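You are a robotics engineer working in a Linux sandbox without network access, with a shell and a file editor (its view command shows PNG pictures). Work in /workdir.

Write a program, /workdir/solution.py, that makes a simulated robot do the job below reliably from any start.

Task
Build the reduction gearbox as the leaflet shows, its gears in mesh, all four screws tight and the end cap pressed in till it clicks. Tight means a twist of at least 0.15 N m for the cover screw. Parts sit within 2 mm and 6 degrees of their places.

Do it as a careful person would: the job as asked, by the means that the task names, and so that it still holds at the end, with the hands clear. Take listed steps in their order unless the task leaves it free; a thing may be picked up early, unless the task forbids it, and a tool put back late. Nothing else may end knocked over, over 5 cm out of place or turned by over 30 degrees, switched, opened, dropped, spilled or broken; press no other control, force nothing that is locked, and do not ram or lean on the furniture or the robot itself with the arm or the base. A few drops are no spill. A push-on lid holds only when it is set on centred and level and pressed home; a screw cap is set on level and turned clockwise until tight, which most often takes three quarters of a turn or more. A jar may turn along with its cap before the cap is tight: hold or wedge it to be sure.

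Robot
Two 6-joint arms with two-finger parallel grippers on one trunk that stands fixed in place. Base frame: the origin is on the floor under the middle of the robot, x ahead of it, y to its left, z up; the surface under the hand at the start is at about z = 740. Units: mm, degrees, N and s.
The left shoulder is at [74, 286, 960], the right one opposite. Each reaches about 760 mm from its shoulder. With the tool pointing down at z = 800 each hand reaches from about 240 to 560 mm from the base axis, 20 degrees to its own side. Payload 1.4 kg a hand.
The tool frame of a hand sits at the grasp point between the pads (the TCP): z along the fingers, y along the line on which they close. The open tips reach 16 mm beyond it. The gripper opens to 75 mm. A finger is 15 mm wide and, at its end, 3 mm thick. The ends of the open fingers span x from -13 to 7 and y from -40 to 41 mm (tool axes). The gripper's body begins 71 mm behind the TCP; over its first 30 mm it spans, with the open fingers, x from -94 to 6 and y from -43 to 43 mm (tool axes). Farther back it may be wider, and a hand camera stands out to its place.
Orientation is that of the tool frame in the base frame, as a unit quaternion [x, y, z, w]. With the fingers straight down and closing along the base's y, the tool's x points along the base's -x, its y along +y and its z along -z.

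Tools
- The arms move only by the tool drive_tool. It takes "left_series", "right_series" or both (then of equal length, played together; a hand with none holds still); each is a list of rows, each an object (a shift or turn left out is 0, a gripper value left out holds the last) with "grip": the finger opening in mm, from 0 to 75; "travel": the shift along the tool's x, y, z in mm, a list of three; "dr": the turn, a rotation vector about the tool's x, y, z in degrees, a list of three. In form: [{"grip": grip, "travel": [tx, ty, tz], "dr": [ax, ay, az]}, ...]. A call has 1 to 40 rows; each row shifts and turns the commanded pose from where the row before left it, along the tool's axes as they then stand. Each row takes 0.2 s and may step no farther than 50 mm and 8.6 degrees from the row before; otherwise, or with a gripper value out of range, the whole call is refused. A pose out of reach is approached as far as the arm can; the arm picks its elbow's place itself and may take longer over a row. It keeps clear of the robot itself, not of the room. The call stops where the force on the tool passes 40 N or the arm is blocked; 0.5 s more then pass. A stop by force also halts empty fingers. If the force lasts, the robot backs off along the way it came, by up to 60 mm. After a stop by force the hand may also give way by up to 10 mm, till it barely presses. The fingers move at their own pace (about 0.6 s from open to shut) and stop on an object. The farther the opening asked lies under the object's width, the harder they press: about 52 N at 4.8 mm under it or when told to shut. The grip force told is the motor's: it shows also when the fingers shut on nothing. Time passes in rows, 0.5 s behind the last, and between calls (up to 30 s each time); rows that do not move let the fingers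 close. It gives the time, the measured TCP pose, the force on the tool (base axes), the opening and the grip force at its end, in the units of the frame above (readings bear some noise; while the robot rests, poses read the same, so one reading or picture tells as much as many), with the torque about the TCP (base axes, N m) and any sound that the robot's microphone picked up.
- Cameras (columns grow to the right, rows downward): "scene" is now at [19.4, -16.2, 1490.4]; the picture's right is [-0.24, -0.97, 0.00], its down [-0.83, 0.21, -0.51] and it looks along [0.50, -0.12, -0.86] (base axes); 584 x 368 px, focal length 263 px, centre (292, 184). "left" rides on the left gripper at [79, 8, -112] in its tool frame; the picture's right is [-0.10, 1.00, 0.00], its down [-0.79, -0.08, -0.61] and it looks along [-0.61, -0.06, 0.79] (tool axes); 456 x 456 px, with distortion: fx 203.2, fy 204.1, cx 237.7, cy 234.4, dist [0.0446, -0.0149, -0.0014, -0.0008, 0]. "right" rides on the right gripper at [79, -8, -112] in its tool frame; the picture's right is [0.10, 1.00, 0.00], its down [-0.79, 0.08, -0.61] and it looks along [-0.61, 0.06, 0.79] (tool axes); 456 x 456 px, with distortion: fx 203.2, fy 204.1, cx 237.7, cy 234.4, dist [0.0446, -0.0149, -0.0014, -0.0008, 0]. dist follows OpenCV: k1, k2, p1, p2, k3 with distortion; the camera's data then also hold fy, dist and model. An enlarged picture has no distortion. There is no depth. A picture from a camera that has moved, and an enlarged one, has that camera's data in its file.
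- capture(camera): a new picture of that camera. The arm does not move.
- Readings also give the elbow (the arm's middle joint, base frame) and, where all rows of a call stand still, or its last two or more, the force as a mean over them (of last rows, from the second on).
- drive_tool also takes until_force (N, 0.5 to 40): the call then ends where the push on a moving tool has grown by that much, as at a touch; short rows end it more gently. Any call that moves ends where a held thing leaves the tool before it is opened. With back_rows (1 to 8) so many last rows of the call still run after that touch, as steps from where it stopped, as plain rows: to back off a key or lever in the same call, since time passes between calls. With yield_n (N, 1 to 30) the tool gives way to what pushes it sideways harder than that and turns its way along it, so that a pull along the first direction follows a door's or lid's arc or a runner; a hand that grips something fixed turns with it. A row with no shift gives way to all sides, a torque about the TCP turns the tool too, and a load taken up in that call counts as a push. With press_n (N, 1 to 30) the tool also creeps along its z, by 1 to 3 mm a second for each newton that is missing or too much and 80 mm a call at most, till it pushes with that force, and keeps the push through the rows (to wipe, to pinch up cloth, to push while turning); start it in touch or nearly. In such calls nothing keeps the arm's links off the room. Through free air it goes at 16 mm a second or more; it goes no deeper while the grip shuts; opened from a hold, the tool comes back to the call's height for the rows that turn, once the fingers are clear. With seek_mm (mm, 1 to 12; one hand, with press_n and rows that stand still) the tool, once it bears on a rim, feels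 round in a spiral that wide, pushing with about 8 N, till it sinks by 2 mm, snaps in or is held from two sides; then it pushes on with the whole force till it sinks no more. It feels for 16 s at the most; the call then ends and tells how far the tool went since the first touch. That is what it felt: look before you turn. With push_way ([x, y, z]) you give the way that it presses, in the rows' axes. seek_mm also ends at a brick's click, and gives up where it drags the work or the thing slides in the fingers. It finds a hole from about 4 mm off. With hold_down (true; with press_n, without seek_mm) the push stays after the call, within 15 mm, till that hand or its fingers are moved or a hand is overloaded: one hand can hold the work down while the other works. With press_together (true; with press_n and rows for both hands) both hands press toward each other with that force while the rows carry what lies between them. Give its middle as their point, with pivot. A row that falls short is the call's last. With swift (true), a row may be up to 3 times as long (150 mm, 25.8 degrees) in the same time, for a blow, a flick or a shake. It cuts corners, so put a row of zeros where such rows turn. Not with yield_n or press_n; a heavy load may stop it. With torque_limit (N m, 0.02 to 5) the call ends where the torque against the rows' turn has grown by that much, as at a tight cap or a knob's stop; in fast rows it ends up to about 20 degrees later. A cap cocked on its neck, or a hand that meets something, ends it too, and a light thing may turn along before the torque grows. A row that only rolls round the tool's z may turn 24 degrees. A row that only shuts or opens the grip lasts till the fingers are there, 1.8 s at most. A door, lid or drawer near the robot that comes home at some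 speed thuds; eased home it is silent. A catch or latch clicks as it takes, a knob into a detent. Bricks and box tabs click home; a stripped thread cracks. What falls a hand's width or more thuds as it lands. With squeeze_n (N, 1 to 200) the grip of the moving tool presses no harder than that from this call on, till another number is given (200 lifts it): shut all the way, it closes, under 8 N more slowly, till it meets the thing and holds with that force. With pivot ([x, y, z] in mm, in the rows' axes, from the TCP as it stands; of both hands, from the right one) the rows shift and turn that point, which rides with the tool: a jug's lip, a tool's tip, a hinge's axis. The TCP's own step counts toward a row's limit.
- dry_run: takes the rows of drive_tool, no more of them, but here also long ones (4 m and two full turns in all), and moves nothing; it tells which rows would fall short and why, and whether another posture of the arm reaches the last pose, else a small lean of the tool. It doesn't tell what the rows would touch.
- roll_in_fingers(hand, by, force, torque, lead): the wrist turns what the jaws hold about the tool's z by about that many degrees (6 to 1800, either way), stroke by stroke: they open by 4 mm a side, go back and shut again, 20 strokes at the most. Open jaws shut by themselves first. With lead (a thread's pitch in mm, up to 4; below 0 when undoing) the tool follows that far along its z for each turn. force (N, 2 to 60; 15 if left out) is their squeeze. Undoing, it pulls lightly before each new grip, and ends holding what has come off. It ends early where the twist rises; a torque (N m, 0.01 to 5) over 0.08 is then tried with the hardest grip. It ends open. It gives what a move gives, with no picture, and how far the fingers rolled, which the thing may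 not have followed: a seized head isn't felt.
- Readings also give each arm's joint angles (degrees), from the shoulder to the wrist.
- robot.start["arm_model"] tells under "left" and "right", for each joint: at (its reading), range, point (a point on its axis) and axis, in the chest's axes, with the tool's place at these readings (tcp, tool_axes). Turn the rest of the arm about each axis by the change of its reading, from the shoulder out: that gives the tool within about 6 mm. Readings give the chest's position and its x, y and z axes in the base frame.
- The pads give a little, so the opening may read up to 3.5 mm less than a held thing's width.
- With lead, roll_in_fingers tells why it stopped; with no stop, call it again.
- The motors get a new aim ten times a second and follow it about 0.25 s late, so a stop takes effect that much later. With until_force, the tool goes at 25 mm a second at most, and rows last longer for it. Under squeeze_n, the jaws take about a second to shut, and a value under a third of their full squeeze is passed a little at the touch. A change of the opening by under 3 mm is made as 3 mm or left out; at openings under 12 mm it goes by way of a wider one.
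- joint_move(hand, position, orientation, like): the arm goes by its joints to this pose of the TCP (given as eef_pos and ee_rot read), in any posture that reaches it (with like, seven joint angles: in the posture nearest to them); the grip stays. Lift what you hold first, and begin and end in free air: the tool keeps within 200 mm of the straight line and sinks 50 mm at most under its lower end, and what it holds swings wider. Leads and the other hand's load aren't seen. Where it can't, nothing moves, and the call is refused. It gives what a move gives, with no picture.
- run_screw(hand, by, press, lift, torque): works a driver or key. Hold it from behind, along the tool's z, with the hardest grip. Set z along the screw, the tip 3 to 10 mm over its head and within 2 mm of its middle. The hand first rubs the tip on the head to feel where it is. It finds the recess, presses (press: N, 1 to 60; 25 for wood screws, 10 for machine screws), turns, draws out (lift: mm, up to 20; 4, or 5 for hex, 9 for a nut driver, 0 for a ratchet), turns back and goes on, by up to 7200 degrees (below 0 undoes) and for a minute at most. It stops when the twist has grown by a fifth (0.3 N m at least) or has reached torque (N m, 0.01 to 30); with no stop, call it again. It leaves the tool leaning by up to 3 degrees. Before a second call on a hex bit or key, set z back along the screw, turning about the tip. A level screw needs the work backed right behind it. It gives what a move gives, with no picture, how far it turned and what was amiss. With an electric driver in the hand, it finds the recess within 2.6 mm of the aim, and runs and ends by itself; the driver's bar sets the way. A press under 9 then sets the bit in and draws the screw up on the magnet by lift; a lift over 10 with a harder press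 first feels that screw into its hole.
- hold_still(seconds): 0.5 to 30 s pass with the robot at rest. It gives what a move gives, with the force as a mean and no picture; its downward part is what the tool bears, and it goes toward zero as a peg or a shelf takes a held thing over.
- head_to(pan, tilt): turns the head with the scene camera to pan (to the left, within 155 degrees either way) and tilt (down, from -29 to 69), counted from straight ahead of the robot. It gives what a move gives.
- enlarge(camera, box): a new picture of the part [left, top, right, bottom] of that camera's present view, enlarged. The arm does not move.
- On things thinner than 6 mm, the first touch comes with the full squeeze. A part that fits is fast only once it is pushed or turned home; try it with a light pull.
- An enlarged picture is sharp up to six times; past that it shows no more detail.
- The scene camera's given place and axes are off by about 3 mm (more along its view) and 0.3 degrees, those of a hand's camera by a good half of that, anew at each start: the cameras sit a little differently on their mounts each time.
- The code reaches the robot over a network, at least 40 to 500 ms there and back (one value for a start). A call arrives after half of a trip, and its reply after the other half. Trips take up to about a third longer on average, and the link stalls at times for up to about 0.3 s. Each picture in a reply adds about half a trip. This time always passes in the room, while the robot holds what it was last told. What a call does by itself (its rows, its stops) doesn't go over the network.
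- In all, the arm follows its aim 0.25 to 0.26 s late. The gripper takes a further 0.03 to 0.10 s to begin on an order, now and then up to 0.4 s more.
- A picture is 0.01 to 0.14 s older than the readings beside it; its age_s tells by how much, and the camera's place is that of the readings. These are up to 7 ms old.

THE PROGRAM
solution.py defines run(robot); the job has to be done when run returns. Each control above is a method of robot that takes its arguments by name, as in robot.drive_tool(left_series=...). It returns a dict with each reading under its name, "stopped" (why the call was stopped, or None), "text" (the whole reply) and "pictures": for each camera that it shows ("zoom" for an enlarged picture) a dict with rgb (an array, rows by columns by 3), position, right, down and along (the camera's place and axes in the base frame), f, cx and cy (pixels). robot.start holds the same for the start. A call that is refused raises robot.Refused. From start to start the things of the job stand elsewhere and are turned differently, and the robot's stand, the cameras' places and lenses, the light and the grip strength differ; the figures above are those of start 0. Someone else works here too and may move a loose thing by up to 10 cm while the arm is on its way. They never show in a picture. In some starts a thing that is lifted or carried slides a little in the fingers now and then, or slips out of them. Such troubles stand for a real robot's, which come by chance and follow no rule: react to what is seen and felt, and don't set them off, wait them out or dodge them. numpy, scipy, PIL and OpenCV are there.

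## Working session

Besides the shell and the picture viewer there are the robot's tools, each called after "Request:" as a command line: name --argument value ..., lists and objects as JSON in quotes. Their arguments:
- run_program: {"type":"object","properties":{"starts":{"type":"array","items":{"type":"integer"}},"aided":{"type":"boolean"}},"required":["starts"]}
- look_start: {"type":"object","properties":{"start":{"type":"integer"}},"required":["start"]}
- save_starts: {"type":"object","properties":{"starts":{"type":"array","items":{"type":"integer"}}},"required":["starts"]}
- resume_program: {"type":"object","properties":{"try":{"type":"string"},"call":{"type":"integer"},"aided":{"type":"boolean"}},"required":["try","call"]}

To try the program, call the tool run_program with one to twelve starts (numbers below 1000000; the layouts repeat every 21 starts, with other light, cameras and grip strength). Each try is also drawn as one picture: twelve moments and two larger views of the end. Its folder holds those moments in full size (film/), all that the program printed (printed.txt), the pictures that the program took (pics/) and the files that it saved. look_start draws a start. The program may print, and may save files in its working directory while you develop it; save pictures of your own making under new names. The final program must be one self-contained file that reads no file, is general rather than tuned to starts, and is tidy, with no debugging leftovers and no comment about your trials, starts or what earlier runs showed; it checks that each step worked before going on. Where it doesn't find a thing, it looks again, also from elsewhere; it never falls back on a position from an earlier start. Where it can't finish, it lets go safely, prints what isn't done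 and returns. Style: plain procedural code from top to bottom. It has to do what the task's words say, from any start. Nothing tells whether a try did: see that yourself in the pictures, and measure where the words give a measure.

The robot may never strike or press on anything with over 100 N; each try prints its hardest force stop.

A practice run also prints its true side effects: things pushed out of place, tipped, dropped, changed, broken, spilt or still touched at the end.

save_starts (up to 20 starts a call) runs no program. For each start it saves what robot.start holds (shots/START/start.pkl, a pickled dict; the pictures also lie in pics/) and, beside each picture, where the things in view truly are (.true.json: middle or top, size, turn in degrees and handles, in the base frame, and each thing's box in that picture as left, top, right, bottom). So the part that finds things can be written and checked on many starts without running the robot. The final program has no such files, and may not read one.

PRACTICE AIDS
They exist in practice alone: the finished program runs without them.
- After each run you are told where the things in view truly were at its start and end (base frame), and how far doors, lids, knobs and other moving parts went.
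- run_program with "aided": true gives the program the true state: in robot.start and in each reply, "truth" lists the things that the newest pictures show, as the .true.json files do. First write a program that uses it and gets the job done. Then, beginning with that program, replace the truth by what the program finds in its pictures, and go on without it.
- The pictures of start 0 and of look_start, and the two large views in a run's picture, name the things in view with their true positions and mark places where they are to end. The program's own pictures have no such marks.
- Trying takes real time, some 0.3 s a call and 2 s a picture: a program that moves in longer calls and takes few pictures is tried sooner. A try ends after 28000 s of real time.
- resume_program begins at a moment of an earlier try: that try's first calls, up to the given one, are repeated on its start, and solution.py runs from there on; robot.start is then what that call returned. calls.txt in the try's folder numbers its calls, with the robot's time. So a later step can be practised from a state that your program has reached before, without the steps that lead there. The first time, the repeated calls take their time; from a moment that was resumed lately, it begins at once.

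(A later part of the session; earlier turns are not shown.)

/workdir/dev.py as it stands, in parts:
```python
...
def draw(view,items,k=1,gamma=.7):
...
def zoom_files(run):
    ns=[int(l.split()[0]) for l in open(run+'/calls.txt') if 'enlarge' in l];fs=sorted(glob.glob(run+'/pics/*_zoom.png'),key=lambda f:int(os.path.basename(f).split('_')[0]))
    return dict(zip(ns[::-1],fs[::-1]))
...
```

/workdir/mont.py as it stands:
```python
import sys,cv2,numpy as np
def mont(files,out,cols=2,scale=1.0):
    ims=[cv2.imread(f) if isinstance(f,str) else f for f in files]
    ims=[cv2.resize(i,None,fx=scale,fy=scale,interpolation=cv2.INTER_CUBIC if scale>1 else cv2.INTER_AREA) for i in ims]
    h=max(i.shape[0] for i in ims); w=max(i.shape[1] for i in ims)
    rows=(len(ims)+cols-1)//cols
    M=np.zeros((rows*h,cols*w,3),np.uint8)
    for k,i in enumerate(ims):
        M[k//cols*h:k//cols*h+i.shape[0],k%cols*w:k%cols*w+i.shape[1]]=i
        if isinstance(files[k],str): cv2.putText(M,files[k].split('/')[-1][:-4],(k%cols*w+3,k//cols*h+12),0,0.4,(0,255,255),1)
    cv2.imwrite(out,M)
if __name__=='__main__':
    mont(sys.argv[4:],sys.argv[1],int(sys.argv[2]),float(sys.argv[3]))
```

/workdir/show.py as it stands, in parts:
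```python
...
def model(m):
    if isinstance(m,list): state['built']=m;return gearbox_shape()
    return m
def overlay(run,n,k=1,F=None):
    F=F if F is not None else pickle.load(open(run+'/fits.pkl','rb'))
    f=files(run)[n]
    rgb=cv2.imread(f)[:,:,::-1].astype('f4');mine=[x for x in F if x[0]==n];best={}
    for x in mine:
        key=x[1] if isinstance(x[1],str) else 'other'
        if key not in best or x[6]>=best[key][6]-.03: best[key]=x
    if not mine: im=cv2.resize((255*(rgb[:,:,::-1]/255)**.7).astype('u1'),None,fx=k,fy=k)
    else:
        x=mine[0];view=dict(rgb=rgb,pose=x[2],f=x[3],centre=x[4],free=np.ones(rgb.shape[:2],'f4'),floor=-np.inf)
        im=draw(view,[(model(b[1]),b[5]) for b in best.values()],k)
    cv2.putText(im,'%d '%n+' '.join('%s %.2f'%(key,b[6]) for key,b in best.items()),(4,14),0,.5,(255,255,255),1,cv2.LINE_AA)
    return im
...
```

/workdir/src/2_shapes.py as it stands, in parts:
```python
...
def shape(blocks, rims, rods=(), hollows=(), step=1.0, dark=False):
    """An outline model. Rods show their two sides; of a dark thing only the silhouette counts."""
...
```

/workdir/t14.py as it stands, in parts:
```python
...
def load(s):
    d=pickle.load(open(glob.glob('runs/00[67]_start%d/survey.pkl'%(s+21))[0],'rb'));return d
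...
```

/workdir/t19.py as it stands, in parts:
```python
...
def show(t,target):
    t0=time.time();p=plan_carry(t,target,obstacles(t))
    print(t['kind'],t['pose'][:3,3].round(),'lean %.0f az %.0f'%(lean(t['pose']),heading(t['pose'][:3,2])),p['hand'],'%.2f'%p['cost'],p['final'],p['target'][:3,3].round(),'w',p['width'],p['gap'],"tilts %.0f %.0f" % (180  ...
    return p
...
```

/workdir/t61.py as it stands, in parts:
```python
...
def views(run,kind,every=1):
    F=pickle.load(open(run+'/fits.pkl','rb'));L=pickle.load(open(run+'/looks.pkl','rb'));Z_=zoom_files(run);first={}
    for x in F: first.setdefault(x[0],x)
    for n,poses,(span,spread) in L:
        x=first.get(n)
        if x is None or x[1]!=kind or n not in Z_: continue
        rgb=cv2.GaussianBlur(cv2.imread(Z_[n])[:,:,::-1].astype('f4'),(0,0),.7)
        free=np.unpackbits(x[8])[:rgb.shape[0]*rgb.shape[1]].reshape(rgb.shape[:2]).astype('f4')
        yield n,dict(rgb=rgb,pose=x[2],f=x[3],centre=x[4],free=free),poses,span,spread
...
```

```bash
cd /workdir && python show.py 047_155 127 144 047_164 176 187 236 285 047_147 272 047_150 203 c4 k0.8; grep -E "SURVEY|plan cluster|scanned" runs/047_start155/log.txt | cut -c1-260 | head -20;  grep -E "SURVEY|plan output|scanned|look . output" runs/047_start164/log.txt | cut -c1-260 | head -40
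```

```text
[10 10s]  SURVEY 13s yaw 140.6 hou[447  19] cov[ 579 -270] bea[668 398] bea[612  29] bea[501 211] bea[541 258] bea[398 209] bea[447 181] clu[707 273] out[456 303] cap[ 527 -130] pin[505 187]L87 scr[ 453 -120]L77 scr[ 402 -236] scr[ 334 -280]L78 scr[ 502 -417]L
[30 75s]  SURVEY 12s yaw 141.1 hou[430  31] cov[ 566 -257] bea[597  43] bea[651 415] bea[525 273] bea[484 224] bea[381 222] bea[431 194] clu[691 289] out[439 317] cap[ 512 -117] pin[490 201]L91 scr[ 439 -108]L77 scr[ 389 -225] scr[ 321 -270]L77 scr[ 490 -404]L
[125 192s]  plan cluster [691. 288. 740.] lean 1 left cost 2.03 final w 17.1 gap 6 tilts 36 35 0.3s
[134 204s]  SURVEY 14s yaw 141.1 hou[430  31] cov[ 566 -257] bea[651 415] bea[525 273] bea[484 224] cap[ 512 -117] pin[488 201]L68 scr[ 439 -108]L77 scr[ 389 -225] scr[ 321 -270]L77 scr[ 490 -404]L79
[138 225s]  scanned []
[142 233s]  scanned [array([678., 298., 740.])]
[142 233s]  plan cluster [678. 298. 740.] lean 4 left cost 2.08 final w 17.1 gap 6 tilts 33 35 0.3s
[151 246s]  SURVEY 11s yaw 141.1 hou[430  31] cov[ 566 -257] bea[651 415] bea[525 273] bea[484 224] cap[ 512 -117] pin[494 204]L65 scr[ 439 -108]L77 scr[ 389 -225] scr[ 321 -270]L77 scr[ 490 -404]L79
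[155 264s]  scanned []
[159 272s]  scanned [array([641., 284., 771.])]
[159 272s]  plan cluster [641. 284. 771.] lean 89 left cost 9.69 stage [359. 412. 770.] lean 89 w 62 gap 6 tilts 30 31 4.7s
[168 297s]  SURVEY 11s yaw 141.1 hou[430  31] cov[ 566 -257] bea[651 415] bea[525 273] bea[484 224] cap[ 512 -117] pin[493 204]L65 scr[ 439 -108]L77 scr[ 389 -225] scr[ 321 -270]L77 scr[ 490 -404]L79
[172 315s]  scanned []
[176 322s]  scanned [array([669., 293., 790.])]
[176 322s]  plan cluster [669. 293. 790.] lean 143 left cost inf final w 17.1 gap 6 tilts -36 0 18.7s
[183 350s]  SURVEY 14s yaw 141.1 hou[430  31] cov[ 566 -257] bea[651 415] bea[525 273] bea[484 224] cap[ 512 -117] pin[494 204]L94 scr[ 439 -108]L77 scr[ 389 -225] scr[ 321 -270]L77 scr[ 490 -404]L80 clu[685 297]L143
[183 350s]  plan cluster [669. 293. 790.] lean 143 left cost inf final w 17.1 gap 6 tilts -36 0 19.5s
[189 350s]  SURVEY 17s yaw 141.1 hou[430  31] cov[ 566 -257] bea[651 415] bea[525 273] bea[484 224] cap[ 512 -117] pin[490 201]L91 scr[ 439 -108]L77 scr[ 389 -225] scr[ 321 -270]L77 scr[ 490 -404]L79 clu[685 297]L143
[189 350s]  plan cluster [669. 293. 790.] lean 143 left cost inf final w 17.1 gap 6 tilts -36 0 17.6s
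[195 350s]  SURVEY 11s yaw 141.1 hou[430  31] cov[ 566 -257] bea[651 415] bea[525 273] bea[484 224] cap[ 512 -117] pin[493 204]L65 scr[ 439 -108]L77 scr[ 389 -225] scr[ 321 -270]L77 scr[ 490 -404]L79 clu[685 297]L143
[10 9s]  SURVEY 14s yaw 88.0 hou[ 524 -182] cov[ 646 -218] bea[380 159] bea[704 149] bea[406  27] bea[353  99] bea[ 418 -115] bea[339 -75] clu[666 -60] out[528  -2]L22 cap[ 343 -306] pin[424 244] scr[ 373 -545]L77 scr[ 427 -259]L78 scr[ 353 -179]L77 scr[ 576 -
[20 44s]  SURVEY 14s yaw 88.1 hou[ 530 -182] cov[ 653 -218] bea[388 161] bea[713 151] bea[414  28] bea[360 101] bea[ 425 -115] bea[346 -75] clu[675 -59] out[538  -2]L18 cap[ 350 -308] pin[431 246] scr[ 381 -549]L78 scr[ 360 -180]L76 scr[ 434 -260]L78 scr[ 585 
[20 44s]  plan output [549.   3. 742.] lean 18 right cost 0.45 final w 11.6 gap 6 tilts 28 10 0.5s
[20 44s]  plan output [549.   3. 742.] lean 18 right cost 0.45 final w 11.6 gap 6 tilts 28 10 0.5s
[22 70s]    look r output q 0.86 [-4.4 -1.1  0.2  3.8  2.5 -7.5]
[24 78s]    look r output q 0.90 [ 0.1  0.8  0.1 -0.   0.   7.4]
[28 87s]    look r output q 0.79 [ 0.2 -0.2  0.  -0.1 -0.  -0. ]
[84 176s]  SURVEY 14s yaw 87.8 hou[433 -53] cov[ 652 -217] bea[388 161] bea[713 151] bea[360 101] bea[ 448 -314] bea[ 359 -357] bea[346 -75] clu[675 -59] out[ 338 -582]L11 cap[ 350 -308] pin[431 246] scr[ 381 -548]L78 scr[ 360 -180]L77 scr[ 434 -260]L78 scr[ 5
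[103 238s]  SURVEY 12s yaw 89.1 hou[430 -49] cov[ 652 -209] bea[379 163] bea[705 161] bea[354 103] bea[ 450 -310] bea[ 363 -356] bea[343 -74] clu[671 -51] out[ 347 -581]L17 cap[ 353 -307] pin[421 250] scr[ 388 -546]L76 scr[ 359 -178]L77 scr[ 436 -257]L77 scr[ 
[168 327s]  plan output [ 354. -571.  740.] lean 17 right cost 0.27 final w 11.6 gap 6 tilts -4 10 0.4s
[171 338s]    look r output q 0.52 [  16.8    4.9    5.4   32.6    7.7 -115.4]
[171 338s]  plan output [ 344. -586.  740.] lean 16 right cost 0.21 final w 11.6 gap 6 tilts 16 0 0.4s
[173 346s]    look r output q 0.41 [-0.4  0.3 -0.6 -0.3  0.4  0. ]
[175 353s]    look r output q 0.32 None
[176 353s]    look r output q 0.35 None
[183 359s]  SURVEY 15s yaw 89.1 hou[429 -49] cov[ 652 -209] bea[705 161] bea[ 450 -310] bea[ 363 -356] clu[671 -51] out[ 342 -585]L90 cap[ 353 -307] pin[421 250] scr[ 388 -546]L77 scr[ 359 -178]L77 scr[ 436 -257]L77 scr[ 589 -412]L79
[183 359s]  plan output [ 349. -546.  771.] lean 90 right cost 5.16 stage [ 510. -208.  740.] lean 0 w 11.6 gap 6 tilts -26 64 9.6s
[185 388s]    look r output q 0.51 [ 30.7   5.   32.2  69.3 -56.3 -46.9]
[185 388s]  plan output [ 348. -578.  733.] lean 22 right cost 0.58 final w 11.6 gap 6 tilts 9 -12 0.5s
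[187 400s]    look r output q 0.30 None
[194 410s]  SURVEY 19s yaw 89.1 hou[429 -50] cov[ 652 -209] bea[705 161] bea[ 450 -310] bea[ 363 -356] clu[671 -51] cap[ 353 -307] pin[ 345 -567]L86 scr[ 388 -546]L77 scr[ 436 -257]L77 scr[ 359 -178]L77 scr[ 355 -556]L79
[197 436s]    look r output q 0.21 None
[198 436s]    look r output q 0.33 None
[200 436s]    look r output q 0.16 None
[201 436s]    look r output q 0.33 None
[201 436s]  scanned []
[227 499s]  scanned []
[234 503s]  SURVEY 12s yaw 89.1 hou[429 -49] cov[ 652 -209] bea[705 161] bea[ 450 -310] bea[ 363 -356] clu[671 -51] out[ 346 -581]L12 cap[ 353 -307] pin[421 250] scr[ 388 -546]L77 scr[ 359 -178]L77 scr[ 436 -257]L77 scr[ 589 -412]L79
[234 503s]  plan output [ 351. -574.  740.] lean 12 right cost 0.20 final w 11.6 gap 6 tilts 1 10 0.4s
[236 520s]    look r output q 0.27 None
[243 524s]  SURVEY 14s yaw 89.1 hou[429 -49] cov[ 652 -209] bea[705 161] bea[ 450 -310] bea[ 363 -356] clu[671 -51] cap[ 352 -307] pin[421 250] scr[ 388 -546]L77 scr[ 435 -257]L78 scr[ 359 -178]L77 scr[ 589 -412]L79
[246 545s]    look r output q 0.21 None
[247 545s]    look r output q 0.32 None
[249 545s]    look r output q 0.17 None
[250 545s]    look r output q 0.35 None
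[250 545s]  scanned []
[276 606s]  scanned []
[283 610s]  SURVEY 13s yaw 89.1 hou[429 -49] cov[ 652 -209] bea[705 161] bea[ 450 -310] bea[ 363 -356] clu[671 -51] out[ 346 -580]L11 cap[ 353 -307] pin[421 250] scr[ 388 -546]L76 scr[ 359 -178]L77 scr[ 436 -257]L77 scr[ 589 -412]L79
[283 610s]  plan output [ 351. -574.  740.] lean 11 right cost 0.26 final w 11.6 gap 6 tilts -1 10 0.3s
[285 628s]    look r output q 0.31 None
```

View /workdir/v/a.png

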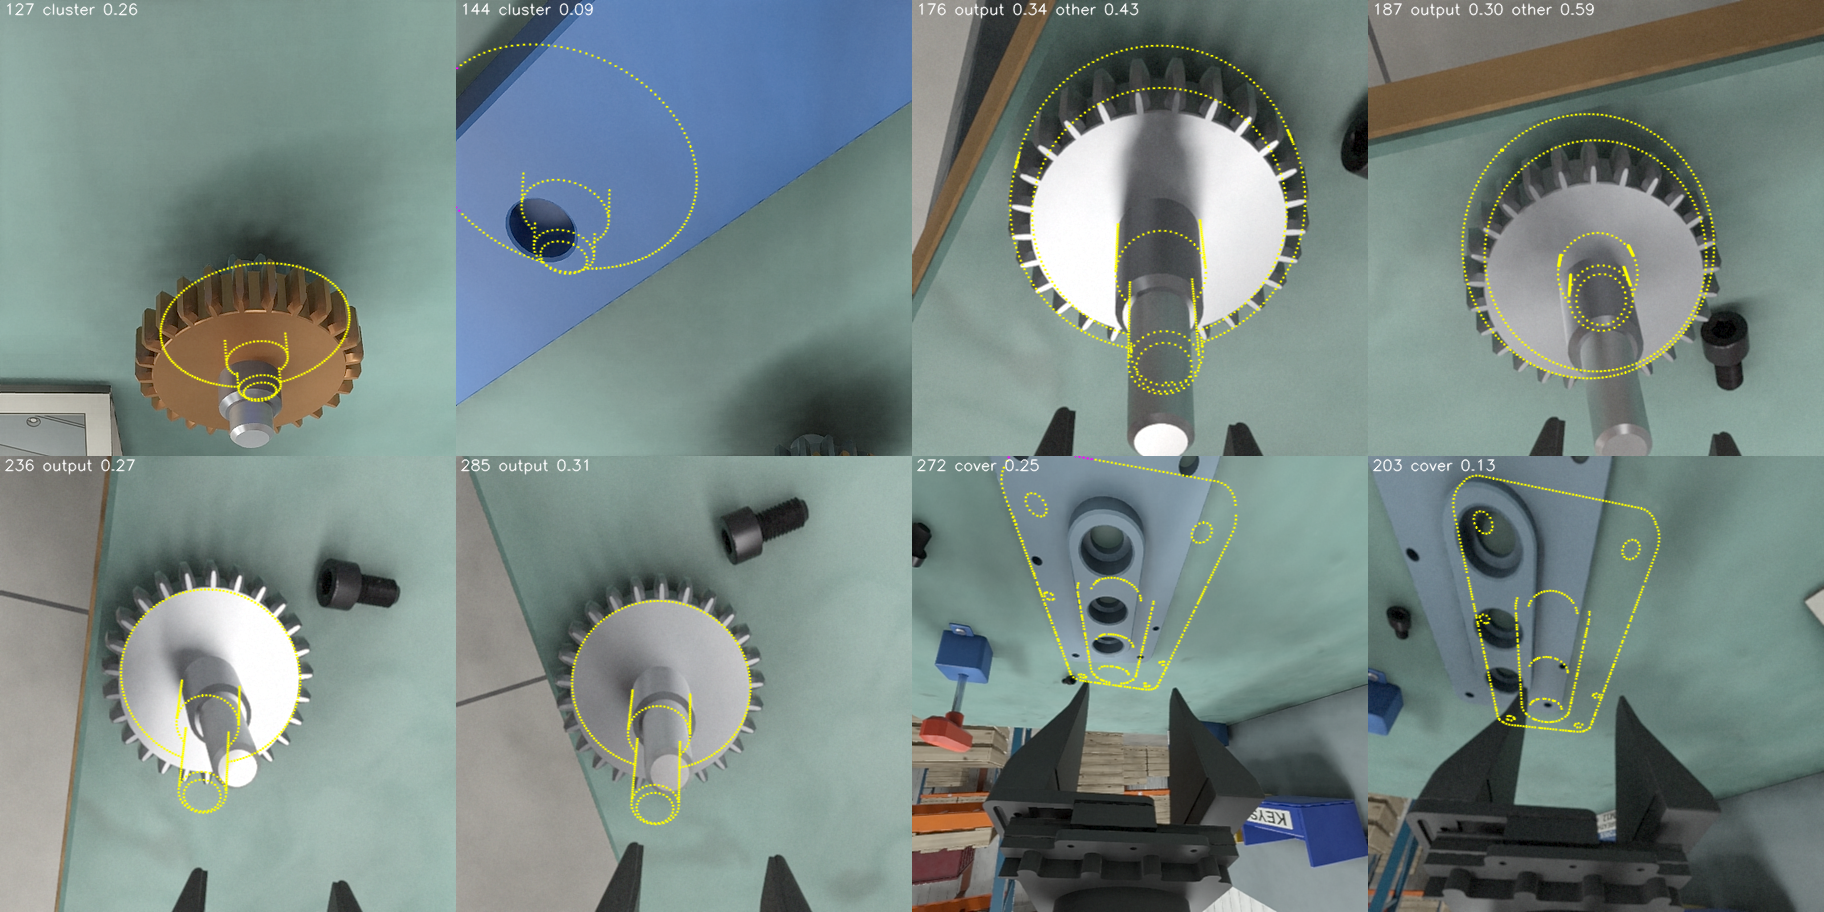

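```bash
cd /workdir && grep -E "offsets|PICK" -A1 runs/047_start155/log.txt | grep -v "^--" | cut -c1-170 | head -40; awk '/STEP 7/,/STEP 8/' runs/047_start150/log.txt | cut -c1-220 | head -30; awk '/STEP 7/,/STEP 8/' runs/047_start147/log.txt | cut -c1-220 | head -30
```

```text
[14 31s]    offsets left [-0.3  0.7 -0.   2.  -0.2  0.7] misses [0.7]
[16 36s]    offsets left [-0.8  0.5  0.7  3.5 -0.2 -1.8] misses [0.6 0.8]
[18 40s]    offsets left [-0.9  1.3 -0.3  4.  -0.2 -2.1] misses [1.7 1.3 2.5]
[20 44s]    offsets left [-0.8  1.1  0.2  3.7 -0.1 -1.8] misses [2.2 1.2 2.5 1.1]
[24 59s]    offsets right [ 0.5 -0.   1.2  1.3  0.3 -0.2] misses [2.3 1.2 2.4 1.1 0.2]
[26 65s]    offsets right [ 0.2  0.3  0.8  1.8 -0.2 -0.6] misses [2.3 1.4 2.6 1.3 1.9 1.1]
[28 69s]    offsets right [ 0.2  0.2  0.9  1.8 -0.1 -0.5] misses [2.3 1.4 2.5 1.3 1.7 1.6 0.4]
[30 75s]    offsets right [ 0.2  0.3  0.9  1.7 -0.3 -0.5] misses [2.3 1.5 2.6 1.4 2.1 1.4 0.5 0.7]
[30 75s]  SURVEY 12s yaw 141.1 hou[430  31] cov[ 566 -257] bea[597  43] bea[651 415] bea[525 273] bea[484 224] bea[381 222] bea[431 194] clu[691 289] out[439 317] cap[ 51
[30 75s]  PICK bearing left
[33 101s]    look l bearing q 0.99 [-3.1  2.6 -4.   0.5  0.3 -0. ]
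[55 120s]  PICK bearing left
[57 124s]    look l bearing q 1.00 [ 1.5 -0.4 -3.9  0.2  0.1 -0. ]
[77 143s]  PICK bearing left
[79 147s]    look l bearing q 1.00 [-4.3  1.3 -4.1  0.1  0.3  0. ]
[97 163s]  PICK output left
[99 168s]    look l output q 0.92 [-5.9  3.3 -5.6  0.4  1.4 -0. ]
[125 192s]  PICK cluster left
[127 198s]    look l cluster q 0.26 None
[142 233s]  PICK cluster left
[144 239s]    look l cluster q 0.09 None
[159 272s]  PICK cluster left
[161 284s]    look l cluster q 0.38 None
[199 295s] ==== STEP 7 cover
[201 305s]    look s gearbox q 0.91 [ 2.4 -0.2  0.1  0.1  0.1 -0.5]
[201 305s]  plan cover [ 586. -296.  740.] lean 0 right cost 1.40 final w 42 gap 6 tilts 20 20 0.1s
[201 305s]  PICK cover right
[203 312s]    look r cover q 0.13 None
[203 312s] TROUBLE the cover isn't where it was < ['locate', 'pick', 'fetch', 'install', 'f', 'persist']
[210 318s]  SURVEY 10s yaw 86.7 hou[467 -66] cov[ 534 -298] bea[602 -15] bea[644  69] bea[416 323] cap[ 345 -224] scr[ 475 -337]L77 scr[ 365 -105]L76 scr[ 308 -151]L79 scr[ 393 -509]L78
[211 318s]    look s gearbox q 0.91 [ 0.1 -0.7  0.1  0.1  0.1  0.1]
[211 318s]  plan cover [ 534. -298.  740.] lean 0 right cost 0.57 final w 42 gap 6 tilts 10 10 0.1s
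[211 318s]  PICK cover right
[213 336s]    look r cover q 0.80 [-1.7  1.1 -1.3 -0.2  0.9 -0.1]
[215 338s]    look r cover q 0.78 [ 0.7 -0.1  0.5  0.3 -0.1  0.1]
[217 339s]    look r cover q 0.78 [ 0.3 -0.5  0.  -0.1 -0.1  0. ]
[219 341s]    look r cover q 0.79 [-0.3  0.4  0.1  0.1  0.1 -0. ]
[221 345s]   picked 41.5 59.7 [-0.1  0.  -0.8  0.3 -0.  -0.3]
[221 345s]    WIGGLE from [  65.8 -232.1  -99.7]
[223 351s]    look r cover q 0.87 [ 0.4  0.  -0.1  0.1 -0.3  0.1]
[224 351s]    look s cover q 0.96 [-1.2 -0.9  1.  -0.1 -0.1  0.4]
[224 351s]   aligned 50 [-0.68 -1.64 47.26] lean 0.4
[225 351s]    look s cover q 0.96 [-1.2 -0.8  0.9 -0.  -0.   0.4]
[227 355s]    look s cover q 0.93 [-1.5 -1.5  0.6 -0.1  0.1  0.4]
[227 355s]   aligned 12 [ 0.64 -0.02 11.28] lean 0.1
[228 357s]   sink 4 ok [-0.5  -1.48  4.92] lean 0.3 [0.9, 1.1, -4.7]
[229 358s]    WIGGLE from [-1.3  0.1  3. ]
[230 364s]   sink -1 ok [-0.33 -1.48  2.46] lean 0.6 [1.6, 1.5, 1.9]
[230 364s]   let go 41.5
[233 367s]    look r cover q 0.86 [-1.6 -0.8 -0.1  0.8  0.5  0.2]
[233 367s]   INSPECT cover [ 0.38  0.83 50.72] lean 0.5
[233 367s] ==== STEP 8 bearing
[268 475s] ==== STEP 7 cover
[268 475s]  SLIDE plan cover right 4.0 [ 616. -387.] -> [ 576. -367.] yaw 104 -> 119 w 8.5 at [62. -6.] tilt 28 [] 8.2s
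[270 493s]    look s gearbox q 0.86 [ 2.4 -0.9  0.   0.1  0.  -0.3]
[270 493s]  plan cover [ 616. -387.  740.] lean 0 right cost 2.52 final w 42 gap 6 tilts 35 35 0.3s
[270 493s]  PICK cover right
[272 500s]    look r cover q 0.25 None
[272 500s] TROUBLE the cover isn't where it was < ['locate', 'pick', 'fetch', 'install', 'f', 'persist']
[279 507s]  SURVEY 15s yaw 87.0 hou[430 -47] cov[ 616 -387] bea[462 191] bea[682 154] bea[ 382 -562] cap[ 388 -247] scr[ 599 -549]L78 scr[ 503 -381]L79 scr[ 387 -427]L78 scr[ 472 -309]L78
[279 507s]  SLIDE plan cover right 4.0 [ 616. -387.] -> [ 576. -367.] yaw 104 -> 119 w 8.5 at [62. -6.] tilt 28 [] 7.8s
[279 507s]  PICK cover right
[281 537s]    look r cover q 0.87 [-3.6 -0.2  0.5  0.2  0.5 -0.3]
[283 539s]    look r cover q 0.90 [-0.3 -0.1 -0.4  0.1 -0.   0. ]
[285 542s]   picked 8.6 51.7 [ 1.1 -0.   0.8  0.2  0.1 -0.6]
[285 542s]    strain [ 0. -0.  0.  0.  0.  0.] at [ 607.6 -329.9  764.2] aim-here [-14.3   4.2   0. ] 3.9 F [-2.2, 0.0, 2.0] open 8.6
[286 543s]    strain [-1.   0.1  0.   0.   0.   0.1] at [ 598.7 -326.4  764.7] aim-here [-14.7   4.   -0.5] 3.7 F [4.6, -1.1, 0.4] open 8.6
[287 545s]    strain [-1.8  0.5  0.   0.   0.   0.1] at [ 588.5 -323.9  764.1] aim-here [-15.1   4.2   0.1] 3.4 F [5.0, -0.6, 1.9] open 8.6
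[288 546s]    strain [-2.3  0.7  0.   0.   0.   0.1] at [ 576.1 -320.3  764.1] aim-here [-15.7   4.3   0.1] 3.0 F [0.3, -1.4, 2.6] open 8.5
[289 547s]    strain [-2.6  0.9  0.   0.   0.   0. ] at [ 562.1 -316.5  764. ] aim-here [-9.1  2.6  0.2] 1.3 F [-0.5, -0.3, 1.8] open 8.5
[291 550s]   let go 8.5
[300 558s]  SURVEY 11s yaw 87.0 hou[430 -47] cov[ 584 -371] bea[682 155] bea[462 191] bea[ 382 -562] cap[ 388 -247] scr[ 599 -549]L78 scr[ 503 -381]L79 scr[ 387 -427]L78 scr[ 472 -309]L78
[301 558s]    look s gearbox q 0.85 [-0.1 -0.8  0.1  0.1  0.  -0.1]
[301 558s]  plan cover [ 584. -371.  740.] lean 0 right cost 1.05 final w 42 gap 6 tilts 20 20 0.2s
[301 558s]  PICK cover right
[303 577s]    look r cover q 0.78 [-4.6  0.8 -0.2  0.4  0.8  0.1]
[305 579s]    look r cover q 0.86 [ 1.2 -0.3 -0.5 -0.1 -0.2 -0. ]
[307 583s]   picked 41.5 51.8 [ 2.  -0.   0.1  0.1  0.1 -0.2]
[309 589s]    look r cover q 0.91 [ 1.5  0.   0.2  0.2 -0.2  0.2]
[310 589s]    look s cover q 0.91 [-0.4 -0.9  0.5 -0.1  0.1  0.1]
[312 592s]    look s cover q 0.92 [ 0.1 -0.6  0.4 -0.   0.1  0.1]
[312 592s]   aligned 50 [ 0.18  0.94 49.9 ] lean 0.3
```

```bash
cd /workdir && grep -B14 -A8 "force on the tool passed" runs/047_start162/log.txt | cut -c1-220; echo ======; head -24 runs/047_start166/log.txt | cut -c1-220; echo =====; grep -B12 -A6 "gearbox isn't seen" runs/047_start153/log.txt | cut -c1-200
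```

```text
[437 889s]    look l gearbox q 0.90 [-0.6 -0.3  1.2 -0.2  0.3 -0.1]
[439 894s]    look l gearbox q 0.94 [-0.1  0.1  0.2 -0.1  0.3  0. ]
[440 899s]    strain [-0. -0. -2.  0.  0.  0.] at [449.9 -20.8 825.9] aim-here [ 0.6 -0.6 -5.8] -0.1 F [0.4, -0.6, 0.8] open 18.7
[441 901s]    strain [-0. -0. -7.  0.  0.  0.] at [448.8 -20.3 819. ] aim-here [ 1.8 -1.   1. ] -0.1 F [-1.6, -0.8, 4.3] open 18.7
[445 906s]    look l gearbox q 0.87 [-0.3  0.3  0.7 -0.1  0.1  0.1]
[446 906s]    look l bearing q 0.86 [ 0.3  0.8 -3.  -0.2 -0.2  0. ]
[446 906s]   INSPECT bearing [44.93  0.24 53.97] lean 0.3
[446 906s] ==== STEP 11 screw
[446 906s]  plan screw [ 459. -320.  744.] lean 0 right cost 0.10 final w 13 gap 6 tilts 10 10 0.8s
[446 906s]  PICK screw right
[449 924s]    look r screw q 0.92 [ 0.3 -1.5 -1.3 -0.1 -0.   0. ]
[451 926s]    look r screw q 0.89 [-0.6 -0.9  0.4 -0.1 -0.1  0. ]
[453 928s]    look r screw q 0.84 [ 0.1  0.3 -0.4 -0.1 -0.1 -0. ]
[455 930s]    look r screw q 0.89 [ 0.3  1.4  0.8 -0.  -0.1 -0. ]
[458 935s] STOP stopped in row 1 (right hand): the force on the tool passed its limit at 40 N (the reading
[458 935s]   picked 10.5 57.5 [ 0.7 -0.  -1.1  0.1  0.1 -0.1]
[460 938s]    look r screw q 0.77 [-0.4  0.   0.2  0.3 -1.5 -0. ]
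[461 938s]    look r gearbox q 0.90 [-2.4 -0.2  1.3 -0.1  0.1 -0. ]
[462 938s]    look r gearbox q 0.90 [-0.1  0.1  1.3 -0.1  0.1  0. ]
[462 938s]   aligned 34 [ 1.19  1.53 32.26] lean 1.4
[463 938s]    look r gearbox q 0.91 [-0.  -0.   1.3 -0.1  0.1  0. ]
[465 952s]    look r gearbox q 0.91 [ 0.7 -0.   1.1 -0.1  0.1  0.1]
[465 952s]   aligned 19 [-0.14  0.26 19.91] lean 0.3
======
[2 1s] ==== STEP 0
[10 10s]  SURVEY 12s yaw 94.1 hou[ 535 -139] cov[ 628 -363] bea[525 198] bea[470 314] bea[603  17] bea[671 371] bea[362 164] bea[385 -22] clu[422  86] out[733 235] cap[ 359 -129] pin[407 298] scr[ 457 -315]L75 scr[ 360 -
[12 30s]    SHORT [-31.  -0.  -4.] at [ 572. -178.  881.] 29
[12 30s] TROUBLE the arm doesn't get where it should < ['require', 'move', 'travel', 'calibrate_arms', 'calibrate', 'prepare']
[13 33s]    SHORT [-395. -124.   65.] at [ 485. -446.  935.] 29
[19 33s]  SURVEY 17s yaw 94.1 hou[ 535 -139] cov[ 628 -363] bea[525 198] bea[470 314] bea[603  17] bea[672 371] bea[362 164] bea[385 -22] clu[422  86] out[733 235] cap[ 359 -129] pin[407 298] scr[ 360 -477]L75 scr[ 457 -
[23 56s]    offsets right [0.5 0.5 0.3 2.7 1.6 1.9] misses [0.6]
[25 61s]    offsets right [0.1 0.4 0.8 3.9 1.4 0.1] misses [1.2 0.9]
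[27 65s]    offsets right [0.  0.4 0.6 4.1 1.4 0.1] misses [1.4 0.5 0.6]
[29 70s]    offsets right [0.  0.5 0.7 4.  1.4 0.2] misses [1.3 0.6 0.7 2.3]
[29 70s]  SURVEY 14s yaw 94.2 hou[ 520 -142] cov[ 618 -368] bea[592  15] bea[456 313] bea[512 197] bea[659 371] bea[348 162] bea[372 -24] clu[408  84] out[721 235] cap[ 346 -133] pin[392 297] scr[ 348 -483]L76 scr[ 446 -
[29 70s]  SLIDE plan housing right 5.9 [ 520. -142.] -> [460. -42.] yaw 94 -> 94 w 11 at [-0. 42.] tilt 0 ['cluster'] 4.5s
[29 70s]  plan cluster [408.  84. 740.] lean 1 right cost 0.39 final w 17.1 gap 6 tilts 20 20 0.4s
[29 70s]  plan cluster [408.  84. 740.] lean 1 right cost 0.39 final w 17.1 gap 6 tilts 20 20 0.4s
[29 70s]  PICK cluster right
[31 97s]    look r cluster q 0.90 [ 1.5  4.3  4.2  0.7 -0.4  0. ]
[33 98s]    look r cluster q 0.84 [ 0.6 -0.8 -0.8  0.1 -0.  -0. ]
[35 100s]    look r cluster q 0.83 [ 0.5 -0.1  1.  -0.  -0.2 -0. ]
[37 102s]   picked 16.1 55.9 [-0.7 -0.  -1.1 -0.2 -0.3  0.2]
[37 102s]  SET DOWN [ 431. -498.  740.] lean 0
[39 108s]    look r cluster q 0.87 [ 0.9  0.3 -1.5 -0.5 -0.5  0. ]
[41 111s]   let go 16.1
[43 114s]  SLIDE plan housing right 3.9 [ 520. -142.] -> [460. -42.] yaw 94 -> 94 w 11 at [-0. 42.] tilt 0 [] 5.5s
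[43 114s]  PICK housing right
=====
[490 888s]    look r screw q 0.90 [ 2.4  0.  -1.7 -0.1 -0.9  0. ]
[490 888s]   INSPECT screw [-78.27 -36.72  39.24] lean 0.9
[490 888s] ==== STEP 12 screw
[490 888s]  plan screw [397.  43. 743.] lean 79 right cost 3.94 stage [ 440. -509.  743.] lean 79 w 13 gap 6 tilts 1 1 2.5s
[490 888s]  plan screw [ 414. -304.  743.] lean 77 right cost 3.42 final w 13 gap 3 tilts 34 -42 0.7s
[490 888s]  plan screw [ 342. -321.  744.] lean 0 right cost 0.05 final w 13 gap 6 tilts -0 0 0.5s
[490 888s]  PICK screw right
[492 899s]    look r screw q 0.95 [-3.1 -0.4 -2.3  0.1  0.1  0. ]
[494 900s]    look r screw q 0.89 [-0.1 -0.1 -0.2 -0.  -0.   0. ]
[496 903s]   picked 12.1 50.9 [ 0.8 -0.  -0.1 -0.3  0.  -0.4]
[498 905s]    look r screw q 0.78 [-0.4  0.6  0.9  2.4 -0.2 -0. ]
[499 905s]    look r gearbox q 0.00 None
[499 905s] TROUBLE the gearbox isn't seen where it was < ['require', 'look_at_gearbox', 'insert', 'install', 'f', 'persist']
[499 905s]  SET DOWN [318. -21. 740.] lean 0
[501 911s]    look r screw q 0.75 [-0.  -0.1  0.1 -0.1 -0.1 -0. ]
[503 914s]   let go 12.1
[512 922s]  SURVEY 14s yaw 67.7 hou[ 436 -103] cap[ 331 -128] scr[ 402 -306]L77 scr[394  31]L80 scr[318 -21]
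[512 922s]  plan screw [318. -21. 740.] lean 0 right cost 0.04 final w 13 gap 6 tilts 0 0 0.5s
[512 922s]  PICK screw right
[514 944s]    look r screw q 0.94 [ 0.5 -0.9  0.6  0.3 -0.2  0. ]
[516 945s]    look r screw q 0.88 [-0.  -0.4  0.2  0.3 -0.1 -0. ]
[518 946s]    look r screw q 0.88 [ 0.5  0.4  0.5  0.2 -0.3  0. ]
[520 949s]   picked 12.1 50.9 [-1.2 -0.  -0.3 -0.  -0.   0. ]
[522 951s]    look r screw q 0.80 [-0.2 -0.4  0.  -0.  -1.  -0. ]
[523 951s]    look r gearbox q 0.92 [-0.6  2.9  0.8 -0.3 -0.3  0.1]
[524 951s]    look r gearbox q 0.90 [ 0.2 -0.4  0.6 -0.4 -0.3 -0. ]
[524 951s]   aligned 34 [ 2.31 -0.2  32.08] lean 0.7
[525 951s]    look r gearbox q 0.83 [ 0.   0.1  0.8  0.2  0.1 -0. ]
[527 964s]    look r gearbox q 0.93 [-0.8 -0.6  0.1 -0.3  0.1  0.1]
[529 968s]    look r gearbox q 0.00 None
[529 968s] TROUBLE the gearbox isn't seen where it was < ['require', 'look_at_gearbox', 'sight', 'align', 'insert', 'install']
[529 968s]  SET DOWN [318. -21. 740.] lean 0
[531 974s]    look r screw q 0.82 [-0.  -0.   0.2  0.1 -0.1 -0. ]
[533 977s]   let go 12.1
[542 985s]  SURVEY 14s yaw 67.7 hou[ 436 -103] cap[ 331 -128] scr[ 402 -306]L77 scr[394  31]L80 scr[318 -21]
[542 985s]  plan screw [318. -21. 740.] lean 0 right cost 0.04 final w 13 gap 6 tilts 0 0 0.5s
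[542 985s]  PICK screw right
```

```bash
cd /workdir && sed -n 1,24p runs/047_start166/calls.txt | tr '\n' ';'; ls runs/047_start166 runs/047_start166/pics | head -50 | tr '\n' ' '; cat > t68.py <<'E'
"overlay of the first guess of looks"
from dev import *
import show
ims=[]
for a in sys.argv[1:]:
    if '_' in a: run='runs/'+a.replace('_','_start');F=pickle.load(open(run+'/fits.pkl','rb'));L={l[0]:l for l in pickle.load(open(run+'/looks.pkl','rb'))};continue
    n=int(a);x=[x for x in F if x[0]==n][0]
    rgb=cv2.imread(zoom_files(run)[n])[:,:,::-1].astype('f4');free=np.unpackbits(x[8])[:rgb.shape[0]*rgb.shape[1]].reshape(rgb.shape[:2]).astype('f4')
    ims.append(draw(dict(rgb=rgb,pose=x[2],f=x[3],centre=x[4],free=free),[(show.model(x[1]),L[n][1][0])]))
mont(ims,'v/a.png',4,1)
E
python t68.py 047_155 127 047_147 272 047_153 499 529
```

```text
1 1.2 s head_to;2 1.3 s capture;3 5.8 s drive_tool;4 9.5 s drive_tool;5 9.6 s enlarge;6 9.8 s enlarge;7 10.0 s enlarge;8 10.2 s enlarge;9 10.4 s enlarge;10 10.7 s enlarge;11 22.9 s enlarge;12 30.1 s drive_tool;13 33.3 s drive_tool;14 33.4 s enlarge;15 33.6 s enlarge;16 33.8 s enlarge;17 34.0 s enlarge;18 34.2 s enlarge;19 34.4 s enlarge;20 51.6 s enlarge;21 55.5 s drive_tool;22 55.6 s enlarge;23 55.9 s enlarge;24 61.2 s drive_tool;runs/047_start166: calls.txt film film.png fits.pkl log.txt looks.pkl pics printed.txt solution.py step0.pkl.gz step1.pkl.gz step10.pkl.gz step11.pkl.gz step12.pkl.gz step13.pkl.gz step14.pkl.gz step15.pkl.gz step2.pkl.gz step3.pkl.gz step4.pkl.gz step5.pkl.gz step6.pkl.gz step7.pkl.gz step8.pkl.gz step9.pkl.gz  runs/047_start166/pics: 000_left.json 000_left.png 000_right.json 000_right.png 000_scene.json 000_scene.png 002_scene.json 002_scene.png 006_zoom.json 006_zoom.png 007_zoom.json 007_zoom.png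 008_zoom.json 008_zoom.png 009_zoom.json 009_zoom.png 010_zoom.json 010_zoom.png 011_zoom.json 011_zoom.png 012_zoom.json 012_zoom.png 
```

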